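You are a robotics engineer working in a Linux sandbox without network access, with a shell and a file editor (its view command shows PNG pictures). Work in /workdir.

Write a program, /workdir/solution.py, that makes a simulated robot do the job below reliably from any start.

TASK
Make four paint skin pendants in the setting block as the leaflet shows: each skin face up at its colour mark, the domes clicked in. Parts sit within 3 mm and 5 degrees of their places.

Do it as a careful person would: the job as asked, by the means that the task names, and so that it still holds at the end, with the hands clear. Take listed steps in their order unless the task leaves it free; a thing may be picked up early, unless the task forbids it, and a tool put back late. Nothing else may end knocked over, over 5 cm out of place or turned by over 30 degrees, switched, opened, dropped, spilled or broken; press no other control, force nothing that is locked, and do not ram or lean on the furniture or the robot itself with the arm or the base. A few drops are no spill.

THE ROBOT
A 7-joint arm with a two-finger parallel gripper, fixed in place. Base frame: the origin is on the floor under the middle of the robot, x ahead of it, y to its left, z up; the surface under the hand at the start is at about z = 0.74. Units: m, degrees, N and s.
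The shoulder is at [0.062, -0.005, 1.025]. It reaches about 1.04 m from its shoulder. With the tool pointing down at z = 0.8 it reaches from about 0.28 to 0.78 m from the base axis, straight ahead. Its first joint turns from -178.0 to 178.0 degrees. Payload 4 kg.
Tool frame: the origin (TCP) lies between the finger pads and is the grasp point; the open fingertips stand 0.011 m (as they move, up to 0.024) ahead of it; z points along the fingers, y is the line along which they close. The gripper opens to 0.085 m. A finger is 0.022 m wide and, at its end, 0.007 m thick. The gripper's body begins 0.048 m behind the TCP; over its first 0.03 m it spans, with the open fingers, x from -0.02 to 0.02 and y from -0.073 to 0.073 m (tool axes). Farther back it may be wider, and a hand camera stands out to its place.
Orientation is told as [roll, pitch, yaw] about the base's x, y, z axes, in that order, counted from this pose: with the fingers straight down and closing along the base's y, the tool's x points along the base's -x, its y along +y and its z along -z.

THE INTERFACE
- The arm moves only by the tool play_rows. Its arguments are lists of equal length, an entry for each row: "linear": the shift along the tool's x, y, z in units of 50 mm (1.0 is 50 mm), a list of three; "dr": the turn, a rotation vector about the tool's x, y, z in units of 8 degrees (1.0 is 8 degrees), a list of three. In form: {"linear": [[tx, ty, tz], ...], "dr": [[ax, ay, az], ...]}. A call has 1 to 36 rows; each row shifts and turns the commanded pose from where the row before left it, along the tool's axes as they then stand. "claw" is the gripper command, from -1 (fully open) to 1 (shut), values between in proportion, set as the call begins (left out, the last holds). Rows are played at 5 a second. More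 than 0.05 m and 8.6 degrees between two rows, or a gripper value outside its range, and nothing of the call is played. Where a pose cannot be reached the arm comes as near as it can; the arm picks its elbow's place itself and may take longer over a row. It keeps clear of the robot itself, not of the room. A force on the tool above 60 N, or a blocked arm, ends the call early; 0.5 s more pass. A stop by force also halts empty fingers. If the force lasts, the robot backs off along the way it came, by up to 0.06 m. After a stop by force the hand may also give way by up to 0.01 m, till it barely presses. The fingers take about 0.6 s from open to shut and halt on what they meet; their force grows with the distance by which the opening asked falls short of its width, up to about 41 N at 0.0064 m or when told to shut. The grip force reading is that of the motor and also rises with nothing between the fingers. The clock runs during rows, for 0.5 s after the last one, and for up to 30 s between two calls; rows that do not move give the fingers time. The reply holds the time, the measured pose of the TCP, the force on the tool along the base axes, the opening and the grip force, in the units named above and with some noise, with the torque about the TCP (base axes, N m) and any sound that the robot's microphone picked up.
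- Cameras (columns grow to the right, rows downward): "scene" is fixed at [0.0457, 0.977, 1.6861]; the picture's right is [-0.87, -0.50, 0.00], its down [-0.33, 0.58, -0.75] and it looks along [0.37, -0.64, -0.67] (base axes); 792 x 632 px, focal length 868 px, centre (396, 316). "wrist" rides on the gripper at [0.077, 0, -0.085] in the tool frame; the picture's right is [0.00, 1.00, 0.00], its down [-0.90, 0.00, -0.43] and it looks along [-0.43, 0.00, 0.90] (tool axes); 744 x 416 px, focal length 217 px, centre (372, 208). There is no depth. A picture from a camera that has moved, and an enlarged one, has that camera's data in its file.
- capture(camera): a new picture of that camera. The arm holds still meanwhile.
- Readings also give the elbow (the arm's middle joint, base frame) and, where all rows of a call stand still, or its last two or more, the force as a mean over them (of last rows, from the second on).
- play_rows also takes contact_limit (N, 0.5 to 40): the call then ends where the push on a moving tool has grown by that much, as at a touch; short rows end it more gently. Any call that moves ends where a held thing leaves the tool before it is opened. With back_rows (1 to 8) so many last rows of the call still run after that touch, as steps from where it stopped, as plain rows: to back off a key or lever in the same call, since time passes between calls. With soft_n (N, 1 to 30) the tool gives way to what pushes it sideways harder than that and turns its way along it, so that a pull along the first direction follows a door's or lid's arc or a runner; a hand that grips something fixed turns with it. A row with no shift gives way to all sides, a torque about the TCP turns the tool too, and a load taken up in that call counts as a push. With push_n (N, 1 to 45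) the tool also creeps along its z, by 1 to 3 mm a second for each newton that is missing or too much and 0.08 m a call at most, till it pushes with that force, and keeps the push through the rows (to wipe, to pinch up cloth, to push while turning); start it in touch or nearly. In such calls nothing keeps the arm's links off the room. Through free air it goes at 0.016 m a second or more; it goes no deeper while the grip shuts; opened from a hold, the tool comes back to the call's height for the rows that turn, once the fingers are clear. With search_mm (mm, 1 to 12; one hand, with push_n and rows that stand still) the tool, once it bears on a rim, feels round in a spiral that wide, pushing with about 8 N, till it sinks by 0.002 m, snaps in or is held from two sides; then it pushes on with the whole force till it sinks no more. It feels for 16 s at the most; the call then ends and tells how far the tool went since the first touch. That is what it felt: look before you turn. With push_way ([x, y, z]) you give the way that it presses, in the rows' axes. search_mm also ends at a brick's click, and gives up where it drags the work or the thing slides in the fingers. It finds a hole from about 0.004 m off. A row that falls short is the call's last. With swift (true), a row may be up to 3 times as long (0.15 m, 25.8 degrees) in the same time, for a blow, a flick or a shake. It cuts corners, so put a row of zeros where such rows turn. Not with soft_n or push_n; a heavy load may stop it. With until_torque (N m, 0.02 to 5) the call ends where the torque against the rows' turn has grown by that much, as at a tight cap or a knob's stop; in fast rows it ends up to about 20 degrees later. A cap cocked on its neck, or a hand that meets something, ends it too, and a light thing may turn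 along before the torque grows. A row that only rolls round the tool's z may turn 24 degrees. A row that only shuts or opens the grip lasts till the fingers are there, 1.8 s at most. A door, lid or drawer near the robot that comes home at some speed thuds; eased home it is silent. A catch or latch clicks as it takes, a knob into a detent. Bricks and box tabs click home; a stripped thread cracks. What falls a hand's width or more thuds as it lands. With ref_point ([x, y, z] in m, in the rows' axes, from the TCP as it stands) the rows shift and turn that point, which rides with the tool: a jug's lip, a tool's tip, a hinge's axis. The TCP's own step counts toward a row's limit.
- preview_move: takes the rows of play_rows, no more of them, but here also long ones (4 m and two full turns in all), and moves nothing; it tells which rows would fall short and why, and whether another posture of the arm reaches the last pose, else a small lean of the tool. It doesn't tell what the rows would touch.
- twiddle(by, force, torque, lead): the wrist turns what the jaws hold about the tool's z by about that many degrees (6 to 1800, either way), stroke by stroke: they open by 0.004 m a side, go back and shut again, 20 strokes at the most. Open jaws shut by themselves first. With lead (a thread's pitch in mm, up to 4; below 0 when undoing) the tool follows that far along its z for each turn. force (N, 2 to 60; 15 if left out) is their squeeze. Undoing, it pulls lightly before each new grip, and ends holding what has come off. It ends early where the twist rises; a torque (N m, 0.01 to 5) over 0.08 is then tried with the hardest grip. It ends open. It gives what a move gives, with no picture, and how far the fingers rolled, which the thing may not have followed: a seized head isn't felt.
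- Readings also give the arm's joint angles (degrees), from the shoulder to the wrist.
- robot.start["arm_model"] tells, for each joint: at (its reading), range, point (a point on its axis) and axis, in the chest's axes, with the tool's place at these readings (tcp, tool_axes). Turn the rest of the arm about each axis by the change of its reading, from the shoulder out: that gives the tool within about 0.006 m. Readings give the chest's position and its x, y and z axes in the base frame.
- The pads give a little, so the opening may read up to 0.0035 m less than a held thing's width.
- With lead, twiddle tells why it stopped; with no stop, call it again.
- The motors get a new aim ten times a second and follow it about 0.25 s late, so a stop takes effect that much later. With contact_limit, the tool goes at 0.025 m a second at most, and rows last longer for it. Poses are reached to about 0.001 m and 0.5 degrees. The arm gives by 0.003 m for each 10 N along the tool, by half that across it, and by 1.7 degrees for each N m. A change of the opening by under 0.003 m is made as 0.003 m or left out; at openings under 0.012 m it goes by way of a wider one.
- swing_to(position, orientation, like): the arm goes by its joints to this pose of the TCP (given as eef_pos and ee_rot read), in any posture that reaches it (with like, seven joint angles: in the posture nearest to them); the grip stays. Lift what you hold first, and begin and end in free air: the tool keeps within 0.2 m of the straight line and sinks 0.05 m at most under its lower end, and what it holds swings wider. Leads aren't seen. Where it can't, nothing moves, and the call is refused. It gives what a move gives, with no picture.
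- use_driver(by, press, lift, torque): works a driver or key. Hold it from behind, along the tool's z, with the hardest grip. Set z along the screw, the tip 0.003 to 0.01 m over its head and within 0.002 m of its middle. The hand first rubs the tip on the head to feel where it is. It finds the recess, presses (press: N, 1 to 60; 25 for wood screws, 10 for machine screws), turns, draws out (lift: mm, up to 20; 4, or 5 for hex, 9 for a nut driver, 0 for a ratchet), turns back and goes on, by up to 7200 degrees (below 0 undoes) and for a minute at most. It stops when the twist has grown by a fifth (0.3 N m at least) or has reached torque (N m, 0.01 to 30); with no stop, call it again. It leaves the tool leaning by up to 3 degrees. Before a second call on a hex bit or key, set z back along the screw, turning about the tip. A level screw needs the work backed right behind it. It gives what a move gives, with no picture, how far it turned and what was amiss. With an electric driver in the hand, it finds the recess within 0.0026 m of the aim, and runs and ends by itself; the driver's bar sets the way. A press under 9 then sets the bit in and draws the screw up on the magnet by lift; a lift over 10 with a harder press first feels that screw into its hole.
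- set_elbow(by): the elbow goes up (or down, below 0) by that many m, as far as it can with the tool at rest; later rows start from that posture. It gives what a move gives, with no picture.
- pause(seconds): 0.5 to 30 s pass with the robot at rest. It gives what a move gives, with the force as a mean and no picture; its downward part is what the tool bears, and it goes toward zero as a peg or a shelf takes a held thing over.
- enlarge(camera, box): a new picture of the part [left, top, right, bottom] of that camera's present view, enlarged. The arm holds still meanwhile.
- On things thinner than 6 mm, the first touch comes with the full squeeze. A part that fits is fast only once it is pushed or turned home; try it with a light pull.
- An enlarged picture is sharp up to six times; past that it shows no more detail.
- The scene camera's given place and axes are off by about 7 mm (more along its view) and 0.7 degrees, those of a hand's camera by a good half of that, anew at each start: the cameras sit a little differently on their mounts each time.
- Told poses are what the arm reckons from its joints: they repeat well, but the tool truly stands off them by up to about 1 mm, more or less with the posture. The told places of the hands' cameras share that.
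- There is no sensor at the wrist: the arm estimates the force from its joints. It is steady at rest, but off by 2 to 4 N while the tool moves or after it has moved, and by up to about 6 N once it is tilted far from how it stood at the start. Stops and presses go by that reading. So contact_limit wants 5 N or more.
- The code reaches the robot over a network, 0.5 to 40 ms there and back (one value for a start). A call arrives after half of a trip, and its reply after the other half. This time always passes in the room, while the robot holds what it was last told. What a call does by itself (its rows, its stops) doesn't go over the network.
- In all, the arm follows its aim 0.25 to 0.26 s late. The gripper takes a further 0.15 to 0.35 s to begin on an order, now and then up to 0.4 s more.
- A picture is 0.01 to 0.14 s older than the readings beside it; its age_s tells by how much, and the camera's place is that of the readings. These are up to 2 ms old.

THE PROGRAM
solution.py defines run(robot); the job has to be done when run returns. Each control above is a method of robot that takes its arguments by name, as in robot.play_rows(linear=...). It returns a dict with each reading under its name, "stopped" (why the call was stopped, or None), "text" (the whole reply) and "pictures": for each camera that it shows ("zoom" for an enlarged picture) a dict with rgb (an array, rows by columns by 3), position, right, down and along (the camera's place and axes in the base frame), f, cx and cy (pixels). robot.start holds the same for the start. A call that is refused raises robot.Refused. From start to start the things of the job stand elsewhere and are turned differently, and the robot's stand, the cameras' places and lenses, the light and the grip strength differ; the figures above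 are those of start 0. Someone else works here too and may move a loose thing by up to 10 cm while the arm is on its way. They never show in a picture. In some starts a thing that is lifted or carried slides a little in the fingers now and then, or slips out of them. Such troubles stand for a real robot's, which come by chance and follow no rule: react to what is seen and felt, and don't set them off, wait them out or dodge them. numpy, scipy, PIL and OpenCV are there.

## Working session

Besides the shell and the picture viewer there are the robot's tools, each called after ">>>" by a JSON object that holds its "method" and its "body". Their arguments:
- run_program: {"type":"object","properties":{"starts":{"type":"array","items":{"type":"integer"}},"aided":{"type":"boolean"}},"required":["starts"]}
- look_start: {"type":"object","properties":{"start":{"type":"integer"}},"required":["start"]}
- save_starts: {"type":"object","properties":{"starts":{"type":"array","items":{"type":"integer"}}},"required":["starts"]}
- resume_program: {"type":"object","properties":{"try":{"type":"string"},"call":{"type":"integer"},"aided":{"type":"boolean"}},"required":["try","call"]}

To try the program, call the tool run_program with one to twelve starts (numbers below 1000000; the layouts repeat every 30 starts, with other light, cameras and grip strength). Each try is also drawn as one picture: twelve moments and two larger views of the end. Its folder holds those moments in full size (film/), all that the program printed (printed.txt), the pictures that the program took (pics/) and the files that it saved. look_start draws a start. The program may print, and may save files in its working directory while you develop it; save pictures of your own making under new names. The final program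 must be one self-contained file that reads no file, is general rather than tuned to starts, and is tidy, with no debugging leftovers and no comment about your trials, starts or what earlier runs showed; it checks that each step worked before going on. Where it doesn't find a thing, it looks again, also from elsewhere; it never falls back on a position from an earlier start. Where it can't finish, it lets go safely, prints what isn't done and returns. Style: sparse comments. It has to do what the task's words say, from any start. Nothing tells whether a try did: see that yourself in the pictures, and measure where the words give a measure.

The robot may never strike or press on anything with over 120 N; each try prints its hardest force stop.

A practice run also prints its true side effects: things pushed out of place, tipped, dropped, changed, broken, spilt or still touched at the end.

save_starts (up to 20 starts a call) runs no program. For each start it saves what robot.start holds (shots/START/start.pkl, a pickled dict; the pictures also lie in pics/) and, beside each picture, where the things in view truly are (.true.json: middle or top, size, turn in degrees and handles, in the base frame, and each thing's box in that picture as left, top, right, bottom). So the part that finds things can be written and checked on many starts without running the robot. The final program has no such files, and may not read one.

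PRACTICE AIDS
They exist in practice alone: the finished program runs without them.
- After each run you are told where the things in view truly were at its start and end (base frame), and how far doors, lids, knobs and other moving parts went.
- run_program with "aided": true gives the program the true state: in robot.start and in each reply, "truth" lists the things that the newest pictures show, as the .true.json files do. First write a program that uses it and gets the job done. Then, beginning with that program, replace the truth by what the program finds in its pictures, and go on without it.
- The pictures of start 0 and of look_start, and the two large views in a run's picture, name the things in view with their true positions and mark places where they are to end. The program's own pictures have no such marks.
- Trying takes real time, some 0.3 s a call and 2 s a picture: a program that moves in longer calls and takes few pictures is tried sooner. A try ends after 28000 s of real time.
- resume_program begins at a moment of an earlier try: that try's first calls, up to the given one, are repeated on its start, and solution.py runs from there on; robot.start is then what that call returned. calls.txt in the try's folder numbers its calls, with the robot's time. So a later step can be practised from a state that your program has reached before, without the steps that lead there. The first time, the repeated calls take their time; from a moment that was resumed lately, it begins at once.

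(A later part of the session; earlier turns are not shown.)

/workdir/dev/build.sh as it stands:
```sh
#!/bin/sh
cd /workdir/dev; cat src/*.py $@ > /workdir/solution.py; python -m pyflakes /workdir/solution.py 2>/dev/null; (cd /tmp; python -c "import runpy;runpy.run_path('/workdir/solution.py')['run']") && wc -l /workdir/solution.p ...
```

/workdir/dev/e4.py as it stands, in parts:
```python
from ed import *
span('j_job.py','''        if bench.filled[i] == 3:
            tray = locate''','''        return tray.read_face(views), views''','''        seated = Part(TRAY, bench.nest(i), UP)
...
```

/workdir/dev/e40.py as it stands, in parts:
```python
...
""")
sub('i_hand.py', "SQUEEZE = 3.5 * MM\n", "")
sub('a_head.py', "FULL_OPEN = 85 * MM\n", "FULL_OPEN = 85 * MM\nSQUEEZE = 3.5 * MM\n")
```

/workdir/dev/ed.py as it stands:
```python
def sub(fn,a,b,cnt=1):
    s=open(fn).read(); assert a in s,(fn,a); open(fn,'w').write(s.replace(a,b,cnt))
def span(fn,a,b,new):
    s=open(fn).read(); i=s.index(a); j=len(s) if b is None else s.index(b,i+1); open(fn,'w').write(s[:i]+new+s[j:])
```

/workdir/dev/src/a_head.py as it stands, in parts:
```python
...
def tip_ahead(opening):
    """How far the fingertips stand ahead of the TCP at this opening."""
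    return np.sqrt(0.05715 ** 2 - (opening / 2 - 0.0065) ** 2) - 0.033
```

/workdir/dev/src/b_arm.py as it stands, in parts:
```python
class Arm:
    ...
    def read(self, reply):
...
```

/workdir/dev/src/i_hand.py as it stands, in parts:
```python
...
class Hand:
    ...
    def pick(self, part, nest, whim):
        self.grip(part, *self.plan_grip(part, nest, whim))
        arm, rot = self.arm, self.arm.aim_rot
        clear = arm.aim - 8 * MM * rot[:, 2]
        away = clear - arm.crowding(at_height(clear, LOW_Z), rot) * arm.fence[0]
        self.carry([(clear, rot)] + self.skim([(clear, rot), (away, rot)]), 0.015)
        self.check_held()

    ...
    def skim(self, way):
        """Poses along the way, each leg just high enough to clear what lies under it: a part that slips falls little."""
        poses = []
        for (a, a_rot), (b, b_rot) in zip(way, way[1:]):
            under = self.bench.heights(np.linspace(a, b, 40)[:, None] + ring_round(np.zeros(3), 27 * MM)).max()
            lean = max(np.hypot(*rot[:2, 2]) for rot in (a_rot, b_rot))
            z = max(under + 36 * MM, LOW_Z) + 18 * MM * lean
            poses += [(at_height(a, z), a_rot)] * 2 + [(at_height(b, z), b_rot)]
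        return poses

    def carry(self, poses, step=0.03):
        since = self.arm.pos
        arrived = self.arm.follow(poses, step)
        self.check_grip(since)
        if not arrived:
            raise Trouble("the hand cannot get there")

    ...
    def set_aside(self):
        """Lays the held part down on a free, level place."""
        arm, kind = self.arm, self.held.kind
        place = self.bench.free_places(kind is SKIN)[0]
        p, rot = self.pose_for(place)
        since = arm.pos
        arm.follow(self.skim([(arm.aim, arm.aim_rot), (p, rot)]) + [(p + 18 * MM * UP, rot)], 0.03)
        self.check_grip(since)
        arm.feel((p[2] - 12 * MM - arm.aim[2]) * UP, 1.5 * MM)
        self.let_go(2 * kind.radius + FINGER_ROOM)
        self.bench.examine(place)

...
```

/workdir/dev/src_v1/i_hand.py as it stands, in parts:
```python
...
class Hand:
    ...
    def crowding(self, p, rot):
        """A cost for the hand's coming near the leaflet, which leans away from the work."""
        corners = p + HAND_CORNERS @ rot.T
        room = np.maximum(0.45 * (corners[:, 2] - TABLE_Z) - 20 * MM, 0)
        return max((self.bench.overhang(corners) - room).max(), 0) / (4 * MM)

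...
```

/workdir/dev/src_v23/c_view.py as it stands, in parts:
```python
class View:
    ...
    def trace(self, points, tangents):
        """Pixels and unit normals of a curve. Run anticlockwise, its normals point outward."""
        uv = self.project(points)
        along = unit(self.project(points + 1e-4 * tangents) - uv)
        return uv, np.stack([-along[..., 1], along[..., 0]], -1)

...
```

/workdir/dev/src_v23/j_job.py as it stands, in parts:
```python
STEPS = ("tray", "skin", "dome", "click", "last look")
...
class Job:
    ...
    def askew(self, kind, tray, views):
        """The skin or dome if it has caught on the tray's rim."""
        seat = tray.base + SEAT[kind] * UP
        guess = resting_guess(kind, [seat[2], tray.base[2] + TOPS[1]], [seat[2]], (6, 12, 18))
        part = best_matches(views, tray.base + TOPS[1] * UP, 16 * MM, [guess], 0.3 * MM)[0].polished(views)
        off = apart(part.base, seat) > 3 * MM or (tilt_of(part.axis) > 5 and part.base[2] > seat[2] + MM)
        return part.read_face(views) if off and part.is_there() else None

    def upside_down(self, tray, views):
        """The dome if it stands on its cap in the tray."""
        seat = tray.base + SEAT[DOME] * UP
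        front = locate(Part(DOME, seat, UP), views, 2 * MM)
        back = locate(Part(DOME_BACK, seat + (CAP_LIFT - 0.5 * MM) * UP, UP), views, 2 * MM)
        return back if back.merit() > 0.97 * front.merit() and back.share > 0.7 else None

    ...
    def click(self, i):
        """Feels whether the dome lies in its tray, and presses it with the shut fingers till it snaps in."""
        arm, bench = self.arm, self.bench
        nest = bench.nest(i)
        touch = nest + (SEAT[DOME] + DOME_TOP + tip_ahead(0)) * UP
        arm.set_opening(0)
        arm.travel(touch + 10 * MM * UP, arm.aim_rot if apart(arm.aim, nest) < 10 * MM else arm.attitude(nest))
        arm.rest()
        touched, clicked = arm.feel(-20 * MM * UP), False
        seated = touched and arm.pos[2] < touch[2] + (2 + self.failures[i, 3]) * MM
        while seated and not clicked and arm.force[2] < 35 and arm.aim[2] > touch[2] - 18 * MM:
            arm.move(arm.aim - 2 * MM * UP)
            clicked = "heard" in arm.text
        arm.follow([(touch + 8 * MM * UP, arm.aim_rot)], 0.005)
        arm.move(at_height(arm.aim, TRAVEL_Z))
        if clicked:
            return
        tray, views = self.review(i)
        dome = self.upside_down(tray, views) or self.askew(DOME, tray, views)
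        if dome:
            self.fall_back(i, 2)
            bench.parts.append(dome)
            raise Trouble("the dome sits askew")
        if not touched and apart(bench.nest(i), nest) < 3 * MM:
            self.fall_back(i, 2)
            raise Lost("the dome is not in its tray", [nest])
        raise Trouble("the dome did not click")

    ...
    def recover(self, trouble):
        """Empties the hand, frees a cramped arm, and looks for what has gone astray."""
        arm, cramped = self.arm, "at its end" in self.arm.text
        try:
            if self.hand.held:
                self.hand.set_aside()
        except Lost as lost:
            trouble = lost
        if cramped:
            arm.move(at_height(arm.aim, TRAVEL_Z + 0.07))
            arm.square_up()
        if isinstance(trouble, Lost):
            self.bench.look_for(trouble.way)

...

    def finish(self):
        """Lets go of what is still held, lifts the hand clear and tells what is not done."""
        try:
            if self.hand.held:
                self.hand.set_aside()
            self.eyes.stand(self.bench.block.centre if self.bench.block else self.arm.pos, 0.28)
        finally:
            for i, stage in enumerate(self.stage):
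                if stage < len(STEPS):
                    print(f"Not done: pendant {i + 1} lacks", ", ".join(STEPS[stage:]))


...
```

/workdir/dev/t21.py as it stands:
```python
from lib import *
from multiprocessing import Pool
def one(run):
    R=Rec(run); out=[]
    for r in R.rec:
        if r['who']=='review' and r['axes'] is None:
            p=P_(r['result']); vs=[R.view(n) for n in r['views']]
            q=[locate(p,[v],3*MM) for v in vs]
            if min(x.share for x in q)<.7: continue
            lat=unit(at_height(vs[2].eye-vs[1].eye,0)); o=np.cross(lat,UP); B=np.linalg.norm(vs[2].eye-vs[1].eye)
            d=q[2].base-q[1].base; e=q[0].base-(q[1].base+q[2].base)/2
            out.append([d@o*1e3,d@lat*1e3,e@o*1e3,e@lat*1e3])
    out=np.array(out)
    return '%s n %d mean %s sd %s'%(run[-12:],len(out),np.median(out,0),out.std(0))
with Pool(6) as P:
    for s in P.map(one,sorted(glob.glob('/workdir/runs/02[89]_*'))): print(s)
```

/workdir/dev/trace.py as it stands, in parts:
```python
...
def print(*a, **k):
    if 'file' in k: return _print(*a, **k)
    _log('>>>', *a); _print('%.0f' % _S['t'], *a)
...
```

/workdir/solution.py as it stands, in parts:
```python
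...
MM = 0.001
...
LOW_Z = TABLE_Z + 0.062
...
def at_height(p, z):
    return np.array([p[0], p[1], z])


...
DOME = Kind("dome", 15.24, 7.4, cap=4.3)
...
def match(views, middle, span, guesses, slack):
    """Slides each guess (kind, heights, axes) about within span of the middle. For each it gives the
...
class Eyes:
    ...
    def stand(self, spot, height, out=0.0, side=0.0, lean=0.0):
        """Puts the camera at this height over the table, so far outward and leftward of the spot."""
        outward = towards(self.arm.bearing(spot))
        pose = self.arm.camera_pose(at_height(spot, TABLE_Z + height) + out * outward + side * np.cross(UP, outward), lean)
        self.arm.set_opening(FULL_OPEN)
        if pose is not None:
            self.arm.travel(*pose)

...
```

>>> {"method": "run_program", "body": {"starts": [101,113,122,123,124,125,126,127,128,129,130,131], "aided": true}}

```text
start 101: the program ran to its end; ended at 799 s after 673 calls; force stops 0; side effects: none; picture: runs/034_start101/film.png
truly, at the start (base frame, m): setting block middle [0.414, -0.428, 0.753], turned -39.0 degrees; pendant tray middle [0.505, -0.246, 0.753], turned 173.0 degrees; pink paint skin disc middle [0.314, -0.587, 0.76], turned -135.0 degrees; pendant tray middle [0.695, -0.222, 0.754], turned -176.0 degrees; blue paint skin disc middle [0.224, -0.585, 0.76], turned -135.0 degrees; pendant tray middle [0.583, -0.381, 0.751], turned 38.0 degrees; orange paint skin disc middle [0.27, -0.631, 0.76], turned -135.0 degrees; pendant tray middle [0.642, -0.164, 0.754], turned 1.0 degrees; green paint skin disc middle [0.268, -0.541, 0.76], turned -135.0 degrees; clear dome middle [0.179, -0.629, 0.755], turned -135.0 degrees; clear dome middle [0.148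, -0.665, 0.755], turned 26.0 degrees; clear dome middle [0.225, -0.675, 0.755], turned -135.0 degrees; clear dome middle [0.16, -0.728, 0.755], turned 155.0 degrees; paint skin board middle [0.229, -0.629, 0.749], turned -135.0 degrees
truly, at the end (base frame, m): setting block middle [0.414, -0.428, 0.753], turned -39.0 degrees; pendant tray middle [0.4, -0.4, 0.769], turned -39.0 degrees; pendant tray middle [0.49, -0.474, 0.769], turned -39.0 degrees; pendant tray middle [0.356, -0.364, 0.769], turned -40.0 degrees; pendant tray middle [0.445, -0.438, 0.769], turned -39.0 degrees; clear dome middle [0.353, -0.367, 0.776], turned 177.0 degrees; clear dome middle [0.442, -0.441, 0.776], turned -21.0 degrees; clear dome middle [0.398, -0.404, 0.776], turned 171.0 degrees; clear dome middle [0.488, -0.477, 0.776], turned -143.0 degrees; pendant tray board middle [0.604, -0.255, 0.744], turned -135.0 degrees; paint skin board middle [0.229, -0.629, 0.749], turned -135.0 degrees; pendant leaflet middle [0.596, -0.678, 0.873], turned -135.0 degrees
699 Pendant 4, dome: a dome slipped from the fingers.
800 end, 673 calls, real 480 s

start 113: the program ran to its end; ended at 891 s after 731 calls; force stops 0; side effects: none; picture: runs/034_start113/film.png
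truly, at the start (base frame, m): setting block middle [0.61, 0.233, 0.753], turned -167.0 degrees; pendant tray middle [0.628, 0.395, 0.754], turned -78.0 degrees; pink paint skin disc middle [0.68, 0.01, 0.76], turned -88.0 degrees; pendant tray middle [0.651, 0.54, 0.754], turned -65.0 degrees; blue paint skin disc middle [0.618, -0.054, 0.76], turned -88.0 degrees; pendant tray middle [0.719, 0.426, 0.754], turned -110.0 degrees; orange paint skin disc middle [0.683, -0.052, 0.76], turned -88.0 degrees; pendant tray middle [0.608, 0.451, 0.754], turned 21.0 degrees; green paint skin disc middle [0.615, 0.008, 0.76], turned -88.0 degrees; clear dome middle [0.578, -0.119, 0.753], turned -78.0 degrees; clear dome middle [0.577, -0.189, 0.752], turned 170.0 degrees; clear dome middle [0.685, -0.115, 0.755], turned -88.0 degrees; clear dome middle [0.661, -0.21, 0.754], turned 115.0 degrees
truly, at the end (base frame, m): setting block middle [0.61, 0.233, 0.753], turned -167.0 degrees; pendant tray middle [0.699, 0.24, 0.769], turned -168.0 degrees; pendant tray middle [0.528, 0.202, 0.769], turned -168.0 degrees; pendant tray middle [0.642, 0.228, 0.769], turned -167.0 degrees; pendant tray middle [0.585, 0.215, 0.769], turned -168.0 degrees; clear dome middle [0.698, 0.244, 0.776], turned 21.0 degrees; clear dome middle [0.584, 0.22, 0.776], turned -73.0 degrees; clear dome middle [0.642, 0.232, 0.776], turned 31.0 degrees; clear dome middle [0.527, 0.207, 0.776], turned -129.0 degrees; pendant tray board middle [0.655, 0.447, 0.744], turned -78.0 degrees; paint skin board middle [0.654, -0.081, 0.749], turned -88.0 degrees; pendant leaflet middle [0.942, 0.174, 0.873], turned -92.0 degrees
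625 Pendant 1, dome: a dome is no longer where it was.
890 end, 731 calls, real 518 s

start 122: the program ran to its end; ended at 860 s after 748 calls; force stops 0; side effects: none; picture: runs/034_start122/film.png
truly, at the start (base frame, m): setting block middle [0.637, 0.199, 0.753], turned 109.0 degrees; pendant tray middle [0.605, 0.549, 0.754], turned -167.0 degrees; pink paint skin disc middle [0.62, 0.01, 0.76], turned -89.0 degrees; pendant tray middle [0.595, 0.459, 0.754], turned 30.0 degrees; blue paint skin disc middle [0.556, -0.054, 0.76], turned -89.0 degrees; pendant tray middle [0.67, 0.477, 0.754], turned -149.0 degrees; orange paint skin disc middle [0.621, -0.052, 0.76], turned -89.0 degrees; pendant tray middle [0.596, 0.38, 0.754], turned -63.0 degrees; green paint skin disc middle [0.555, 0.008, 0.76], turned -89.0 degrees; clear dome middle [0.57, -0.104, 0.755], turned -177.0 degrees; clear dome middle [0.559, -0.178, 0.755], turned -89.0 degrees; clear dome middle [0.623, -0.115, 0.755], turned -89.0 degrees; clear dome middle [0.677, -0.186, 0.752], turned 133.0 degrees; paint skin board middle [0.592, -0.081, 0.749], turned -89.0 degrees; pair of blue shorts middle [0.883, -0.233, 0.773], its own corners (two of the hem, then the upper outer ends) [[0.929, -0.244, 0.741], [0.92, -0.114, 0.741], [0.816, -0.115, 0.746], [0.79, -0.263, 0.742]], the middle of its top edge [0.863, -0.158, 0.741], 18% lying open
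truly, at the end (base frame, m): setting block middle [0.637, 0.199, 0.753], turned 109.0 degrees; pendant tray middle [0.599, 0.278, 0.769], turned 109.0 degrees; pendant tray middle [0.636, 0.168, 0.769], turned 108.0 degrees; pendant tray middle [0.617, 0.224, 0.769], turned 109.0 degrees; pendant tray middle [0.654, 0.113, 0.769], turned 109.0 degrees; green paint skin disc middle [0.604, 0.28, 0.768], turned -70.0 degrees; clear dome middle [0.64, 0.169, 0.776], turned -151.0 degrees; clear dome middle [0.621, 0.225, 0.776], turned -47.0 degrees; clear dome middle [0.658, 0.114, 0.776], turned -63.0 degrees; clear dome middle [0.603, 0.28, 0.776], turned -161.0 degrees; paint skin board middle [0.592, -0.081, 0.749], turned -89.0 degrees; pendant tray board middle [0.623, 0.459, 0.744], turned -85.0 degrees; pendant leaflet middle [0.901, 0.199, 0.873], turned -93.0 degrees
629 Pendant 1, click: the dome did not click.
732 Pendant 3, click: the dome did not click.
860 end, 748 calls, real 523 s

start 123: the program ran to its end; ended at 832 s after 703 calls; force stops 0; side effects: none; picture: runs/034_start123/film.png
truly, at the start (base frame, m): setting block middle [0.552, 0.174, 0.753], turned 8.0 degrees; pendant tray middle [0.494, 0.422, 0.754], turned -27.0 degrees; pink paint skin disc middle [0.587, 0.007, 0.76], turned -90.0 degrees; pendant tray middle [0.602, 0.552, 0.751], turned -16.0 degrees; blue paint skin disc middle [0.522, -0.055, 0.76], turned -90.0 degrees; pendant tray middle [0.634, 0.365, 0.752], turned -144.0 degrees; orange paint skin disc middle [0.587, -0.055, 0.76], turned -90.0 degrees; pendant tray middle [0.562, 0.471, 0.754], turned -82.0 degrees; green paint skin disc middle [0.522, 0.007, 0.76], turned -90.0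 degrees; clear dome middle [0.496, -0.12, 0.755], turned 23.0 degrees; clear dome middle [0.522, -0.199, 0.755], turned 119.0 degrees; clear dome middle [0.566, -0.114, 0.755], turned -177.0 degrees; clear dome middle [0.615, -0.214, 0.753], turned -177.0 degrees; pendant tray board middle [0.557, 0.447, 0.744], turned -90.0 degrees
truly, at the end (base frame, m): setting block middle [0.552, 0.174, 0.753], turned 8.0 degrees; pendant tray middle [0.522, 0.183, 0.769], turned 8.0 degrees; pendant tray middle [0.637, 0.198, 0.769], turned 9.0 degrees; pendant tray middle [0.465, 0.175, 0.769], turned 8.0 degrees; pendant tray middle [0.58, 0.191, 0.769], turned 8.0 degrees; clear dome middle [0.466, 0.171, 0.776], turned 135.0 degrees; clear dome middle [0.58, 0.186, 0.776], turned -120.0 degrees; clear dome middle [0.523, 0.179, 0.776], turned -64.0 degrees; clear dome middle [0.638, 0.194, 0.776], turned -146.0 degrees; paint skin board middle [0.557, -0.083, 0.749], turned -90.0 degrees; pendant tray board middle [0.557, 0.447, 0.744], turned -90.0 degrees; pendant leaflet middle [0.843, 0.261, 0.873], turned -87.0 degrees
408 Pendant 4, tray: a tray is no longer where it was.
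832 end, 703 calls, real 508 s

start 124: the program ran to its end; ended at 810 s after 693 calls; force stops 0; side effects: none; picture: runs/034_start124/film.png
truly, at the start (base frame, m): setting block middle [0.571, 0.148, 0.753], turned -38.0 degrees; pendant tray middle [0.513, 0.374, 0.754], turned -176.0 degrees; pink paint skin disc middle [0.571, -0.04, 0.76], turned -88.0 degrees; pendant tray middle [0.556, 0.477, 0.754], turned 89.0 degrees; blue paint skin disc middle [0.508, -0.105, 0.76], turned -88.0 degrees; pendant tray middle [0.595, 0.336, 0.754], turned -94.0 degrees; orange paint skin disc middle [0.573, -0.102, 0.76], turned -88.0 degrees; pendant tray middle [0.621, 0.481, 0.752], turned 13.0 degrees; green paint skin disc middle [0.506, -0.043, 0.76], turned -88.0 degrees; clear dome middle [0.544, -0.177, 0.755], turned 68.0 degrees; clear dome middle [0.486, -0.265, 0.753], turned 179.0 degrees; clear dome middle [0.603, -0.182, 0.755], turned -7.0 degrees; clear dome middle [0.6, -0.234, 0.755], turned -37.0 degrees; pendant tray board middle [0.565, 0.383, 0.744], turned -94.0 degrees
truly, at the end (base frame, m): setting block middle [0.571, 0.149, 0.753], turned -38.0 degrees; pendant tray middle [0.557, 0.177, 0.769], turned -38.0 degrees; pendant tray middle [0.603, 0.141, 0.769], turned -38.0 degrees; pendant tray middle [0.512, 0.213, 0.769], turned -38.0 degrees; pendant tray middle [0.648, 0.104, 0.769], turned -38.0 degrees; clear dome middle [0.509, 0.21, 0.776], turned 151.0 degrees; clear dome middle [0.646, 0.101, 0.776], turned 131.0 degrees; clear dome middle [0.554, 0.174, 0.776], turned 61.0 degrees; clear dome middle [0.6, 0.137, 0.776], turned 38.0 degrees; paint skin board middle [0.544, -0.131, 0.749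], turned -88.0 degrees; pendant tray board middle [0.565, 0.383, 0.744], turned -94.0 degrees; pendant leaflet middle [0.818, 0.105, 0.873], turned -92.0 degrees
340 Pendant 4, tray: a tray is no longer where it was.
666 Pendant 3, dome: a dome slipped from the fingers.
810 end, 693 calls, real 524 s

start 125: the program ran to its end; ended at 957 s after 803 calls; force stops 0; side effects: none; picture: runs/034_start125/film.png
truly, at the start (base frame, m): setting block middle [0.508, 0.217, 0.753], turned 14.0 degrees; pendant tray middle [0.504, 0.348, 0.752], turned -18.0 degrees; pink paint skin disc middle [0.579, 0.023, 0.76], turned -84.0 degrees; pendant tray middle [0.592, 0.465, 0.754], turned 45.0 degrees; blue paint skin disc middle [0.52, -0.045, 0.76], turned -84.0 degrees; pendant tray middle [0.5, 0.543, 0.754], turned -56.0 degrees; orange paint skin disc middle [0.585, -0.039, 0.76], turned -84.0 degrees; pendant tray middle [0.609, 0.378, 0.754], turned -123.0 degrees; green paint skin disc middle [0.514, 0.017, 0.76], turned -84.0 degrees; clear dome middle [0.545, -0.121, 0.755], turned 92.0 degrees; clear dome middle [0.499, -0.181, 0.755], turned -88.0 degrees; clear dome middle [0.632, -0.028, 0.753], turned 8.0 degrees; clear dome middle [0.613, -0.173, 0.755], turned -149.0 degrees; paint skin board middle [0.558, -0.069, 0.749], turned -84.0 degrees
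truly, at the end (base frame, m): setting block middle [0.508, 0.217, 0.753], turned 14.0 degrees; pendant tray middle [0.421, 0.209, 0.769], turned 14.0 degrees; pendant tray middle [0.534, 0.236, 0.769], turned 14.0 degrees; pendant tray middle [0.591, 0.25, 0.769], turned 15.0 degrees; pendant tray middle [0.477, 0.224, 0.769], turned 14.0 degrees; clear dome middle [0.592, 0.246, 0.776], turned 137.0 degrees; clear dome middle [0.478, 0.219, 0.776], turned 46.0 degrees; clear dome middle [0.422, 0.205, 0.776], turned -168.0 degrees; clear dome middle [0.535, 0.232, 0.776], turned -156.0 degrees; paint skin board middle [0.558, -0.069, 0.749], turned -84.0 degrees; pendant tray board middle [0.557, 0.447, 0.744], turned -90.0 degrees; pendant leaflet middle [0.785, 0.253, 0.873], turned -95.0 degrees
630 Pendant 2, dome: a dome is no longer where it was.
657 Pendant 2, dome: a dome slipped from the fingers.
752 Pendant 3, dome: a dome slipped from the fingers.
957 end, 803 calls, real 560 s

start 126: the program ran to its end; ended at 812 s after 697 calls; force stops 0; side effects: none; picture: runs/034_start126/film.png
truly, at the start (base frame, m): setting block middle [0.563, 0.217, 0.753], turned -36.0 degrees; pendant tray middle [0.472, 0.538, 0.75], turned 134.0 degrees; pink paint skin disc middle [0.587, 0.007, 0.76], turned -90.0 degrees; pendant tray middle [0.487, 0.472, 0.754], turned 85.0 degrees; blue paint skin disc middle [0.522, -0.055, 0.76], turned -90.0 degrees; pendant tray middle [0.62, 0.398, 0.754], turned -38.0 degrees; orange paint skin disc middle [0.587, -0.055, 0.76], turned -90.0 degrees; pendant tray middle [0.557, 0.503, 0.754], turned -67.0 degrees; green paint skin disc middle [0.522, 0.007, 0.76], turned -90.0 degrees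; clear dome middle [0.478, -0.115, 0.753], turned -170.0 degrees; clear dome middle [0.501, -0.197, 0.755], turned 148.0 degrees; clear dome middle [0.637, -0.063, 0.752], turned 35.0 degrees; clear dome middle [0.57, -0.207, 0.755], turned -27.0 degrees; paint skin board middle [0.557, -0.083, 0.749], turned -90.0 degrees
truly, at the end (base frame, m): setting block middle [0.563, 0.217, 0.753], turned -36.0 degrees; pendant tray middle [0.642, 0.176, 0.769], turned -36.0 degrees; pendant tray middle [0.548, 0.244, 0.769], turned -36.0 degrees; pendant tray middle [0.501, 0.279, 0.769], turned -36.0 degrees; pendant tray middle [0.594, 0.211, 0.769], turned -36.0 degrees; clear dome middle [0.498, 0.275, 0.776], turned -47.0 degrees; clear dome middle [0.592, 0.207, 0.776], turned -137.0 degrees; clear dome middle [0.545, 0.241, 0.776], turned 148.0 degrees; clear dome middle [0.639, 0.173, 0.776], turned 50.0 degrees; pendant tray board middle [0.557, 0.447, 0.744], turned -90.0 degrees; paint skin board middle [0.557, -0.083, 0.749], turned -90.0 degrees; pendant leaflet middle [0.833, 0.186, 0.873], turned -92.0 degrees
812 end, 697 calls, real 498 s

start 127: the program ran to its end; ended at 820 s after 716 calls; force stops 0; side effects: none; picture: runs/034_start127/film.png
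truly, at the start (base frame, m): setting block middle [0.578, 0.09, 0.753], turned -104.0 degrees; pendant tray middle [0.482, 0.275, 0.753], turned -64.0 degrees; pink paint skin disc middle [0.587, -0.093, 0.76], turned -90.0 degrees; pendant tray middle [0.62, 0.263, 0.754], turned 76.0 degrees; blue paint skin disc middle [0.522, -0.155, 0.76], turned -90.0 degrees; pendant tray middle [0.598, 0.358, 0.754], turned -111.0 degrees; orange paint skin disc middle [0.587, -0.155, 0.76], turned -90.0 degrees; pendant tray middle [0.635, 0.425, 0.752], turned -138.0 degrees; green paint skin disc middle [0.522, -0.093, 0.76], turned -90.0 degrees; clear dome middle [0.54, -0.245, 0.755], turned -169.0 degrees; clear dome middle [0.478, -0.278, 0.753], turned -84.0 degrees; clear dome middle [0.587, -0.218, 0.755], turned -90.0 degrees; clear dome middle [0.587, -0.279, 0.755], turned -90.0 degrees; paint skin board middle [0.557, -0.183, 0.749], turned -90.0 degrees; pair of blue shorts middle [0.833, -0.334, 0.773], its own corners (two of the hem, then the upper outer ends) [[0.879, -0.344, 0.741], [0.87, -0.215, 0.741], [0.766, -0.216, 0.746], [0.74, -0.364, 0.742]], the middle of its top edge [0.813, -0.258, 0.741], 18% lying open
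truly, at the end (base frame, m): setting block middle [0.578, 0.09, 0.753], turned -104.0 degrees; pendant tray middle [0.612, 0.172, 0.769], turned -104.0 degrees; pendant tray middle [0.598, 0.115, 0.769], turned -104.0 degrees; pendant tray middle [0.584, 0.058, 0.769], turned -104.0 degrees; pendant tray middle [0.569, 0.002, 0.769], turned -104.0 degrees; clear dome middle [0.594, 0.116, 0.776], turned -153.0 degrees; clear dome middle [0.565, 0.003, 0.776], turned -92.0 degrees; clear dome middle [0.608, 0.173, 0.776], turned -81.0 degrees; clear dome middle [0.58, 0.059, 0.776], turned -83.0 degrees; pendant leaflet middle [0.812, 0.091, 0.873], turned -89.0 degrees; paint skin board middle [0.557, -0.183, 0.749], turned -90.0 degrees; pendant tray board middle [0.557, 0.347, 0.744], turned -90.0 degrees
244 Pendant 2, tray: a tray slipped from the fingers.
626 Pendant 1, click: the dome did not click.
688 Pendant 3, dome: a dome is no longer where it was.
820 end, 716 calls, real 516 s

start 128: the program ran to its end; ended at 833 s after 725 calls; force stops 0; side effects: none; picture: runs/034_start128/film.png
truly, at the start (base frame, m): setting block middle [0.593, 0.198, 0.753], turned -64.0 degrees; pendant tray middle [0.529, 0.372, 0.752], turned -111.0 degrees; pink paint skin disc middle [0.614, 0.005, 0.76], turned -84.0 degrees; pendant tray middle [0.564, 0.499, 0.754], turned 77.0 degrees; blue paint skin disc middle [0.557, -0.064, 0.76], turned -84.0 degrees; pendant tray middle [0.608, 0.387, 0.754], turned -43.0 degrees; orange paint skin disc middle [0.621, -0.057, 0.76], turned -84.0 degrees; pendant tray middle [0.692, 0.489, 0.75], turned -69.0 degrees; green paint skin disc middle [0.55, -0.002, 0.76], turned -84.0 degrees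; clear dome middle [0.563, -0.126, 0.755], turned -84.0 degrees; clear dome middle [0.629, -0.216, 0.753], turned -170.0 degrees; clear dome middle [0.665, -0.126, 0.755], turned -149.0 degrees; clear dome middle [0.682, -0.178, 0.753], turned 86.0 degrees; paint skin board middle [0.594, -0.088, 0.749], turned -84.0 degrees
truly, at the end (base frame, m): setting block middle [0.593, 0.198, 0.753], turned -64.0 degrees; pendant tray middle [0.568, 0.282, 0.769], turned -64.0 degrees; pendant tray middle [0.618, 0.178, 0.769], turned -64.0 degrees; pendant tray middle [0.593, 0.23, 0.769], turned -64.0 degrees; pendant tray middle [0.644, 0.125, 0.769], turned -64.0 degrees; clear dome middle [0.564, 0.28, 0.776], turned -43.0 degrees; clear dome middle [0.64, 0.123, 0.776], turned -43.0 degrees; clear dome middle [0.589, 0.228, 0.776], turned -123.0 degrees; clear dome middle [0.615, 0.176, 0.776], turned 146.0 degrees; paint skin board middle [0.594, -0.088, 0.749], turned -84.0 degrees; pendant tray board middle [0.607, 0.447, 0.744], turned -90.0 degrees; pendant leaflet middle [0.883, 0.196, 0.873], turned -104.0 degrees
833 end, 725 calls, real 511 s

start 129: the program ran to its end; ended at 896 s after 752 calls; force stops 0; side effects: none; picture: runs/034_start129/film.png
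truly, at the start (base frame, m): setting block middle [0.511, 0.219, 0.753], turned 25.0 degrees; pendant tray middle [0.528, 0.431, 0.754], turned -90.0 degrees; pink paint skin disc middle [0.595, 0.063, 0.76], turned -89.0 degrees; pendant tray middle [0.478, 0.604, 0.75], turned 45.0 degrees; blue paint skin disc middle [0.531, -0.001, 0.76], turned -89.0 degrees; pendant tray middle [0.586, 0.51, 0.754], turned 108.0 degrees; orange paint skin disc middle [0.596, 0.001, 0.76], turned -89.0 degrees; pendant tray middle [0.572, 0.601, 0.753], turned 132.0 degrees; green paint skin disc middle [0.53, 0.061, 0.76], turned -89.0 degrees; clear dome middle [0.507, -0.073, 0.755], turned 65.0 degrees; clear dome middle [0.515, -0.137, 0.755], turned 22.0 degrees; clear dome middle [0.581, -0.064, 0.755], turned 120.0 degrees; clear dome middle [0.616, -0.126, 0.755], turned -108.0 degrees; pendant tray board middle [0.552, 0.502, 0.744], turned -89.0 degrees
truly, at the end (base frame, m): setting block middle [0.512, 0.219, 0.753], turned 25.0 degrees; pendant tray middle [0.428, 0.195, 0.769], turned 25.0 degrees; pendant tray middle [0.533, 0.244, 0.769], turned 26.0 degrees; pendant tray middle [0.481, 0.219, 0.769], turned 25.0 degrees; pendant tray middle [0.585, 0.268, 0.769], turned 26.0 degrees; clear dome middle [0.43, 0.191, 0.776], turned -173.0 degrees; clear dome middle [0.587, 0.264, 0.776], turned 150.0 degrees; clear dome middle [0.483, 0.215, 0.776], turned -118.0 degrees; clear dome middle [0.535, 0.24, 0.776], turned -51.0 degrees; paint skin board middle [0.567, -0.028, 0.749], turned -89.0 degrees; pendant leaflet middle [0.797, 0.246, 0.873], turned -81.0 degrees; pendant tray board middle [0.553, 0.502, 0.744], turned -89.0 degrees
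452 Pendant 4, tray: a tray slipped from the fingers.
758 Pendant 3, dome: a dome slipped from the fingers.
896 end, 752 calls, real 539 s

start 130: the program ran to its end; ended at 806 s after 679 calls; force stops 0; side effects: none; picture: runs/034_start130/film.png
truly, at the start (base frame, m): setting block middle [0.608, 0.147, 0.753], turned 173.0 degrees; pendant tray middle [0.56, 0.322, 0.754], turned -62.0 degrees; pink paint skin disc middle [0.633, -0.035, 0.76], turned -87.0 degrees; pendant tray middle [0.606, 0.477, 0.754], turned 167.0 degrees; blue paint skin disc middle [0.572, -0.1, 0.76], turned -87.0 degrees; pendant tray middle [0.674, 0.494, 0.754], turned 39.0 degrees; orange paint skin disc middle [0.636, -0.097, 0.76], turned -87.0 degrees; pendant tray middle [0.566, 0.38, 0.754], turned 89.0 degrees; green paint skin disc middle [0.569, -0.038, 0.76], turned -87.0 degrees; clear dome middle [0.532, -0.18, 0.753], turned 177.0 degrees; clear dome middle [0.536, -0.249, 0.753], turned -80.0 degrees; clear dome middle [0.661, -0.156, 0.755], turned 30.0 degrees; clear dome middle [0.656, -0.224, 0.755], turned -71.0 degrees; paint skin board middle [0.608, -0.126, 0.749], turned -87.0 degrees
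truly, at the end (base frame, m): setting block middle [0.608, 0.147, 0.753], turned 173.0 degrees; pendant tray middle [0.693, 0.123, 0.769], turned 172.0 degrees; pendant tray middle [0.579, 0.138, 0.769], turned 172.0 degrees; pendant tray middle [0.521, 0.145, 0.769], turned 172.0 degrees; pendant tray middle [0.636, 0.131, 0.769], turned 172.0 degrees; green paint skin disc middle [0.522, 0.149, 0.768], turned 2.0 degrees; clear dome middle [0.637, 0.135, 0.776], turned -86.0 degrees; clear dome middle [0.521, 0.15, 0.776], turned 11.0 degrees; clear dome middle [0.693, 0.128, 0.776], turned 128.0 degrees; clear dome middle [0.579, 0.143, 0.776], turned 34.0 degrees; paint skin board middle [0.608, -0.126, 0.749], turned -87.0 degrees; pendant tray board middle [0.625, 0.403, 0.744], turned -94.0 degrees; pendant leaflet middle [0.871, 0.131, 0.873], turned -90.0 degrees
806 end, 679 calls, real 496 s

start 131: the program ran to its end; ended at 823 s after 717 calls; force stops 0; side effects: none; picture: runs/034_start131/film.png
truly, at the start (base frame, m): setting block middle [0.414, -0.428, 0.753], turned -39.0 degrees; pendant tray middle [0.505, -0.246, 0.753], turned 173.0 degrees; pink paint skin disc middle [0.314, -0.587, 0.76], turned -135.0 degrees; pendant tray middle [0.695, -0.222, 0.754], turned -176.0 degrees; blue paint skin disc middle [0.224, -0.585, 0.76], turned -135.0 degrees; pendant tray middle [0.583, -0.381, 0.751], turned 38.0 degrees; orange paint skin disc middle [0.27, -0.631, 0.76], turned -135.0 degrees; pendant tray middle [0.642, -0.164, 0.754], turned 1.0 degrees; green paint skin disc middle [0.268, -0.541, 0.76], turned -135.0 degrees; clear dome middle [0.179, -0.629, 0.755], turned -135.0 degrees; clear dome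 middle [0.148, -0.665, 0.755], turned 26.0 degrees; clear dome middle [0.225, -0.675, 0.755], turned -135.0 degrees; clear dome middle [0.16, -0.728, 0.755], turned 155.0 degrees; paint skin board middle [0.229, -0.629, 0.749], turned -135.0 degrees
truly, at the end (base frame, m): setting block middle [0.414, -0.428, 0.753], turned -39.0 degrees; pendant tray middle [0.4, -0.401, 0.769], turned -39.0 degrees; pendant tray middle [0.49, -0.474, 0.769], turned -39.0 degrees; pendant tray middle [0.356, -0.363, 0.769], turned -39.0 degrees; pendant tray middle [0.445, -0.438, 0.769], turned -39.0 degrees; clear dome middle [0.353, -0.367, 0.776], turned 172.0 degrees; clear dome middle [0.442, -0.441, 0.776], turned -21.0 degrees; clear dome middle [0.398, -0.404, 0.776], turned 171.0 degrees; clear dome middle [0.487, -0.478, 0.776], turned -114.0 degrees; pendant tray board middle [0.604, -0.255, 0.744], turned -135.0 degrees; paint skin board middle [0.229, -0.629, 0.749], turned -135.0 degrees; pendant leaflet middle [0.596, -0.678, 0.873], turned -135.0 degrees
231 Pendant 2, tray: a tray is no longer where it was.
558 Pendant 1, dome: a dome slipped from the fingers.
726 Pendant 4, dome: a dome slipped from the fingers.
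823 end, 717 calls, real 518 s
```

```bash
cd /workdir/dev; python summ.py 034 | grep -v "^    J\|>>>"; sed -i 's/02\[89\]_/034_/' t21.py; python t21.py; grep -h "fit_mount" ../runs/034_*/trace.txt | cut -c1-60 | tr '\n' ';'
```

```text
034_start101 picks 14 aside 1 ident 13 (0 none) min id 0.50 0.89 pick 0.60 0.91 bring 0.68 0.86 rev 0.70 0.80 loop 3.6 snaps 4 err 2.3 retouch ['#421x2'] askew 0 noblock 0
    moved {} leaflet clear 77 @452 fence err -2 mm -0 deg [' 12 spots, boards [[186.0, 146.0], [252.0, 146.0]]']
      391.7 #321 straighten 
034_start113 picks 16 aside 3 ident 16 (0 none) min id 0.43 0.90 pick 0.00 0.54 bring 0.65 0.58 rev 0.66 0.82 loop 1.0 snaps 4 err 1.8 retouch ['#461x2'] askew 0 noblock 0
    moved {} leaflet clear 98 @384 fence err -4 mm -0 deg [' 12 spots, boards [[146.0, 192.0], [148.0, 256.0]]']
     #287 swung tray 0.36/0.64 d[ 0.  -0.  -0.9] t1
     #384 swung skin 0.35/0.52 d[-0.3 -0.   0. ] t2
034_start122 picks 15 aside 3 ident 15 (0 none) min id 0.50 0.94 pick 0.56 0.91 bring 0.61 0.86 rev 0.63 0.79 loop 0.4 snaps 4 err 1.6 retouch ['#387x2', '#456x2'] askew 0 noblock 0
    moved {} leaflet clear 64 @172 fence err -7 mm 0 deg [' 12 spots, boards [[146.0, 188.0], [146.0, 250.0]]']
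     #481 swung skin 0.38/0.55 d[-0.2  0.1  0.8] t2
034_start123 picks 15 aside 2 ident 15 (0 none) min id 0.49 0.91 pick 0.00 0.34 bring 0.70 0.92 rev 0.68 0.84 loop 1.2 snaps 4 err 1.5 retouch ['#478x2'] askew 0 noblock 0
    moved {} leaflet clear 40 @176 fence err -2 mm 0 deg [' 12 spots, boards [[142.0, 186.0], [256.0, 148.0]]']
     #401 swung skin 0.37/0.59 d[-0.4  0.1 -0.6] t2
034_start124 picks 15 aside 1 ident 15 (0 none) min id 0.48 0.85 pick 0.09 0.18 bring 0.71 0.88 rev 0.72 0.82 loop 0.8 snaps 4 err 1.9 retouch ['#445x2'] askew 0 noblock 0
    moved {} leaflet clear 11 @336 fence err -3 mm 0 deg [' 12 spots, boards [[188.0, 144.0], [148.0, 252.0]]']
     #508 swung dome 0.43/0.59 d[ 0.3 -0.2 -0.5] t3
034_start125 picks 16 aside 2 ident 18 (1 none) min id 0.42 0.82 pick 0.00 0.34 bring 0.69 0.92 rev 0.67 0.77 loop 0.8 snaps 4 err 1.5 retouch ['#422x2'] askew 0 noblock 0
    moved {} leaflet clear 38 @481 fence err -2 mm 0 deg [' 12 spots, boards [[144.0, 192.0], [150.0, 254.0]]']
     #383 swung skin 0.39/0.67 d[-0.3  0.   1.4] t3
     #596 swung dome 0.42/0.56 d[ 0.   0.  -0.7] t1
     #736 sunk dome 0.15/0.51 d[0.1 0.  3.4] t0
      872.7 #721 turn_over True dome-back [558.7  -0.1 751.1] tilt 0.0 sc 0.70 sh 0.90 
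034_start126 picks 14 aside 2 ident 14 (0 none) min id 0.52 0.92 pick 0.58 0.75 bring 0.69 0.93 rev 0.73 0.86 loop 0.5 snaps 4 err 1.5 retouch ['#353x2', '#422x2'] askew 0 noblock 0
    moved {} leaflet clear 32 @475 fence err -5 mm -0 deg [' 12 spots, boards [[146.0, 188.0], [146.0, 250.0]]']
     #447 swung skin 0.36/0.61 d[-0.9 -0.2  0.4] t2
     #504 sunk dome 0.26/0.32 d[-0.3 -0.1  2.2] t0
     #597 sunk dome 0.18/0.54 d[-0.  -0.   3.4] t0
034_start127 picks 15 aside 1 ident 15 (0 none) min id 0.49 0.91 pick 0.00 0.24 bring 0.68 0.89 rev 0.71 0.85 loop 0.7 snaps 4 err 1.5 retouch [] askew 0 noblock 0
    moved {} leaflet clear 14 @381 fence err -3 mm 0 deg [' 12 spots, boards [[188.0, 148.0], [144.0, 248.0]]']
     #650 swung dome 0.38/0.57 d[-0.2 -0.   1.1] t1
034_start128 picks 15 aside 3 ident 15 (0 none) min id 0.48 0.87 pick 0.56 0.53 bring 0.69 0.90 rev 0.73 0.84 loop 0.5 snaps 4 err 1.4 retouch ['#413x2', '#449x2'] askew 0 noblock 0
    moved {} leaflet clear 52 @337 fence err -5 mm 0 deg [' 12 spots, boards [[144.0, 188.0], [148.0, 252.0]]']
     #190 swung tray 0.50/0.73 d[ 1.6 -0.2 -0.8] t2
     #369 swung skin 0.40/0.62 d[ 0.5 -0.   0.1] t2
     #443 swung skin 0.41/0.58 d[-0.5 -0.   0.4] t3
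034_start129 picks 17 aside 3 ident 17 (0 none) min id 0.52 0.83 pick 0.56 0.94 bring 0.73 0.89 rev 0.71 0.84 loop 1.5 snaps 4 err 1.8 retouch ['#470x2'] askew 0 noblock 0
    moved {} leaflet clear 43 @211 fence err -2 mm -0 deg [' 12 spots, boards [[146.0, 188.0], [148.0, 252.0]]']
     #370 swung tray 0.33/0.78 d[ 1.1  0.  -0.1] t0
     #495 swung skin 0.39/0.63 d[ 0.2 -0.   1. ] t2
034_start130 picks 14 aside 2 ident 14 (0 none) min id 0.46 0.90 pick 0.57 0.88 bring 0.66 0.88 rev 0.66 0.81 loop 1.5 snaps 4 err 1.8 retouch [] askew 0 noblock 0
    moved {} leaflet clear 40 @177 fence err -0 mm 0 deg [' 12 spots, boards [[188.0, 146.0], [146.0, 250.0]]']
     #377 swung skin 0.42/0.57 d[ 0.2 -0.   0.5] t1
034_start131 picks 15 aside 0 ident 16 (1 none) min id 0.51 0.88 pick 0.07 0.19 bring 0.71 0.88 rev 0.70 0.85 loop 0.5 snaps 4 err 1.2 retouch [] askew 0 noblock 0
    moved {} leaflet clear 77 @326 fence err -2 mm -0 deg [' 12 spots, boards [[186.0, 148.0], [252.0, 148.0]]']
034_start101 n 10 mean [-0.1  -0.02 -0.12  0.07] sd [0.14 0.2  0.1  0.14]
034_start113 n 12 mean [ 0.11 -0.23 -0.1  -0.1 ] sd [0.15 0.17 0.09 0.15]
034_start122 n 13 mean [ 0.08 -0.3  -0.07  0.05] sd [0.18 0.12 0.16 0.2 ]
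034_start123 n 10 mean [ 0.01 -0.09 -0.01 -0.12] sd [0.11 0.18 0.1  0.13]
034_start124 n 12 mean [ 0.1   0.06 -0.08 -0.01] sd [0.12 0.21 0.12 0.13]
034_start125 n 10 mean [ 0.18 -0.08 -0.01 -0.14] sd [0.13 0.17 0.14 0.17]
034_start126 n 11 mean [-0.1  -0.2  -0.01 -0.14] sd [0.1  0.16 0.1  0.13]
034_start127 n 11 mean [-0.13 -0.02 -0.06  0.05] sd [0.18 0.18 0.11 0.1 ]
034_start128 n 10 mean [-0.1   0.27 -0.07 -0.03] sd [0.1  0.22 0.13 0.1 ]
034_start129 n 12 mean [ 0.03  0.09 -0.08 -0.16] sd [0.14 0.1  0.1  0.13]
034_start130 n 12 mean [-0.16 -0.07  0.14 -0.18] sd [0.16 0.17 0.17 0.11]
034_start131 n 11 mean [ 0.17 -0.12 -0.03 -0.02] sd [0.21 0.12 0.17 0.18]
  25.4 #24 fit_mount share 0.94;  28.6 #24 fit_mount share 0.85;  27.8 #24 fit_mount share 0.94;  29.0 #27 fit_mount share 0.83;  28.2 #27 fit_mount share 0.88;  48.0 #39 fit_mount share 0.96;  49.1 #39 fit_mount share 1.00;  34.8 #30 fit_mount share 0.96;  48.4 #39 fit_mount share 0.88;  28.1 #27 fit_mount share 0.94;  26.8 #24 fit_mount share 0.83;  31.9 #30 fit_mount share 0.83;
```

```bash
cd /workdir/dev; cat summ.py | sed -n 1,200p | grep -n -i -A14 "leaflet" | head -50; for r in "124 325 342" "127 372 386"; do set -- $r; echo == $1; awk -v A=$2 -v B=$3 '{n=substr($2,2)+0; if(n>=A&&n<=B) print}' ../runs/034_start$1/trace.txt | grep -v "  check_held" | cut -c1-150; done
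```

```text
33:    if 'pendant leaflet' in seen and D.get('path'):
34:        t=seen['pendant leaflet'][0]; nrm=towards(t['yaw']+90.); foot=np.array(t['centre'])-.0965*nrm
35-        Pth=np.array(D['path']); C=Pth[:,None,1:4]+np.einsum('nij,kj->nki',Pth[:,4:].reshape(-1,3,3),np.vstack([HAND_CORNERS,[(0,.05,.02),(0,-.05,.02)]]))
36-        a,b,h=(C-foot)@nrm,np.abs((C-foot)@np.cross(UP,nrm)),C[...,2]-TABLE_Z
37-        d=np.maximum(np.maximum((.51*h-a)*.89,b-.21),h-.265); k=d.min(1).argmin()
38:        line+=' leaflet clear %.0f @%d fence err %.0f mm %.0f deg'%(d.min()*1e3,Pth[k,0],(D['fence'][1]-foot@D['fence'][0])*1e3,wrap(heading(D['fence'][0])-heading(nrm)))
39-    print(line,[l.split('search_boards')[1] for l in L if ' search_boards ' in l])
40-    if D.get('J'): J=np.array(D['J'])[:,1:]; print('    J',J.min(0).round(),J.max(0).round())
41-    for s in sl: print('    ',s)
42-    for l in L:
43-        if '>>>' in l and 'end,' not in l or 'reach' in l or 'force' in l or 'thud' in l or 'straighten' in l or 'drag' in l or 'turn_over' in l: print('    ',l[:150])
44-for pat in sys.argv[1:]:
45-    for run in sorted(glob.glob('/workdir/runs/'+pat+'*')): summ(run)
== 124
 383.5 #326 identify [559.6 431.5] -> tray [558.7 431.2 747.8] tilt 0.6 sc 0.78 sh 0.93 ptr 113.2
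 383.5 #326 plan_grip tray lean 0 slant 0 spin 49 h 4.2
 391.4 #330   grip tray [559.2 431.  747.9] tilt 0.2 sc 0.82 sh 0.93 ptr 113.2 d [ 0.6 -0.2  0.1] dt 0.2
 398.1 #336 check_held base [ 0.2  0.  26.3] axis [0.3 0. ] gap 35.1 ptr -23.3
 404.3 #339 see_block True nest 3 [643.8 100.2 762.9] yaw -38.5
 404.3 #340 check_held base [ 0.3 -0.  26.3] axis [0.4 0. ] gap 35.1 ptr -23.4
 404.3 #340 bring seat [643.8 100.2 762.9]
 410.3 #342    ! stopped in row 20:  [644.3 100.2 789.6] [-0.3, 0.4, -1.8] 0.0351
== 127
 438.2 #375   grip skin [585.8 -92.8 756.7] tilt 0.1 sc 0.62 sh 0.93 hue -33 0.45 d [-0.1 -0.   0.1] dt 0.1
 444.8 #381 check_held base [ 0.3 -0.1 21.9] axis [0.1 0.7] gap 28.7 
 450.9 #384 see_block True nest 0 [605.9 172.2 762.9] yaw -104.1
 450.9 #385   bring tray [606.6 173.1 763. ] tilt 0.0 sc 0.70 sh 0.91  d [0.8 1.  0. ] dt 0.0
 450.9 #386 check_held base [ 0.2 -0.1 21.8] axis [0.1 0.9] gap 28.7 
 450.9 #386 bring seat [606.6 173.1 766.2]
```

```bash
cd /workdir/dev; cat > t24.py <<'EOF'
import glob,re,numpy as np,sys
from lib import *
for pat in ('025','027','028','029','034'):
    out=[]
    for run in sorted(glob.glob('/workdir/runs/%s_*'%pat)):
        nz=None; L=open(run+'/trace.txt').read().split('\n')
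        for k,l in enumerate(L):
            m=re.search(r'see_block True nest \d \[\s*(\S+)\s+(\S+)\s+(\S+?)\s*\]',l)
            if m: nz=float(m.group(3))
            m=re.search(r'! stopped in row \d+:\s+\[\s*(\S+)\s+(\S+)\s+(\S+?)\s*\] \[.*\] 0.0$',l)
            if m:
                h=float(m.group(3))-(nz+18.8+tip_ahead(0)*1e3)
                nxt=next((x for x in L[k+1:] if 'snap' in x or '>>>' in x),'')
                out.append(round(h,1))
                if 'snap' not in nxt: print(run[-12:],'%.1f'%h,nxt[:80])
    print(pat,np.percentile(out,[0,10,50,90,100]),len(out))
EOF
python t24.py
```

```text
025 [0.3  0.6  1.1  1.45 1.7 ] 36
/027_start90 -0.8  875.8 #732 >>> Pendant 3, click: the dome did not click.
/027_start90 -1.0  904.3 #760 >>> Pendant 3, click: the dome did not click.
/027_start90 -1.4  932.6 #788 >>> Pendant 3, click: the dome did not click.
/027_start90 -1.5  961.0 #816 >>> Pendant 3, click: the dome did not click.
/027_start90 -1.3  989.5 #844 >>> Pendant 3, click: the dome did not click.
/027_start90 -1.4 1018.6 #872 >>> Pendant 3, click: the dome did not click.
/027_start90 -1.1 1047.6 #900 >>> Pendant 3, click: the dome did not click.
/027_start90 -1.5 1076.8 #928 >>> Pendant 3, click: the dome did not click.
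/027_start90 -1.3 1105.4 #956 >>> Pendant 3, click: the dome did not click.
/027_start90 -1.0 1133.5 #984 >>> Pendant 3, click: the dome did not click.
027 [-1.5 -1.2  0.9  1.3  1.6] 56
028_start100 2.1  662.9 #558 >>> Pendant 1, click: the dome did not click.
028_start101 2.0 1180.2 #925 >>> Pendant 4, click: the dome did not click.
028 [0.3 0.7 1.2 1.7 2.1] 50
029 [0.7  0.8  1.2  1.63 1.9 ] 48
034_start122 2.2  629.3 #543 >>> Pendant 1, click: the dome did not click.
034_start122 2.2  732.2 #628 >>> Pendant 3, click: the dome did not click.
034_start127 2.0  625.6 #542 >>> Pendant 1, click: the dome did not click.
034 [0.7 0.9 1.3 2.  2.2] 51
```

```bash
cd /workdir/dev; cp -r src src_v24; cat > e43.py <<'EOF'
from ed import *
sub('i_hand.py', '''        away = clear - arm.crowding(at_height(clear, LOW_Z), rot) * arm.fence[0]
        self.carry([(clear, rot)] + self.skim([(clear, rot), (away, rot)]), 0.015)
''', '''        self.carry([(clear, rot)] + self.skim([(clear, rot)] * 2), 0.015)
''')
sub('i_hand.py', '''        """Poses along the way, each leg just high enough to clear what lies under it: a part that slips falls little."""
        poses = []
''', '''        """Poses along the way, off the leaflet, and low over what lies under them so that a part cannot fall far."""
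        arm, poses = self.arm, []
        way = way[:1] + [(p - arm.crowding(at_height(p, LOW_Z), rot) * arm.fence[0], rot) for p, rot in way[1:]]
''')
sub('i_hand.py', '''        """Lays the held part down on a free, level place."""
''', '''        """Lays the held part, if there is one, down on a free, level place."""
        if not self.held:
            return
''')
sub('j_job.py', "arm.pos[2] < touch[2] + (2 + self.failures[i, 3]) * MM", "arm.pos[2] < touch[2] + (2.4 + self.failures[i, 3]) * MM")
sub('j_job.py', "        dome = self.upside_down(tray, views) or self.askew(DOME, tray, views)\n",
    "        dome = (seated and self.upside_down(tray, views)) or self.askew(DOME, tray, views)\n")
sub('j_job.py', '''            if self.hand.held:
                self.hand.set_aside()
        except Lost as lost:''', '''            self.hand.set_aside()
        except Lost as lost:''')
span('j_job.py', '    def finish(self):', None, '''    def withdraw(self):
        self.eyes.stand(self.bench.block.centre if self.bench.block else self.arm.pos, 0.28)

    def report(self):
        for i, stage in enumerate(self.stage):
            if stage < len(STEPS):
                print(f"Not done: pendant {i + 1} lacks", ", ".join(STEPS[stage:]))


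def run(robot):
    job = Job(robot)
    for phase in (job.work, job.hand.set_aside, job.withdraw):
        try:
            phase()
        except Exception as error:
            print(f"Stopped: {error}")
    job.report()
''')
EOF
cd src; PYTHONPATH=.. python ../e43.py; cd ..; ./build.sh; python -m pycodestyle --max-line-length=120 ../solution.py 2>&1 | head -40; awk 'length>120{print FILENAME": "FNR": "length}' src/*.py; python - <<'EOF'
import re
L=open('/workdir/solution.py').read().split('\n')
for i,l in enumerate(L):
    if re.match(r'(def|class) ',l) and not (L[i-1]=='' and L[i-2]=='' and L[i-3]!=''): print('blank',i+1,l)
    if l=='' and i>2 and L[i-1]=='' and L[i-2]=='': print('3 blanks',i+1)
    if i>2 and re.match(r'[A-Z_]+.* = ',l) and L[i-1]=='' and L[i-2].startswith(' '): print('const after def',i+1,l)
EOF
```

```text
1595 /workdir/solution.py
python3.13: No module named pycodestyle
src/d_models.py: 104: 122
src/e_parts.py: 194: 122
src/f_table.py: 59: 123
src/g_eyes.py: 15: 123
src/h_bench.py: 81: 121
src/h_bench.py: 203: 121
src/i_hand.py: 46: 125
const after def 23 TABLE_Z = 0.74
blank 248 class View:
```

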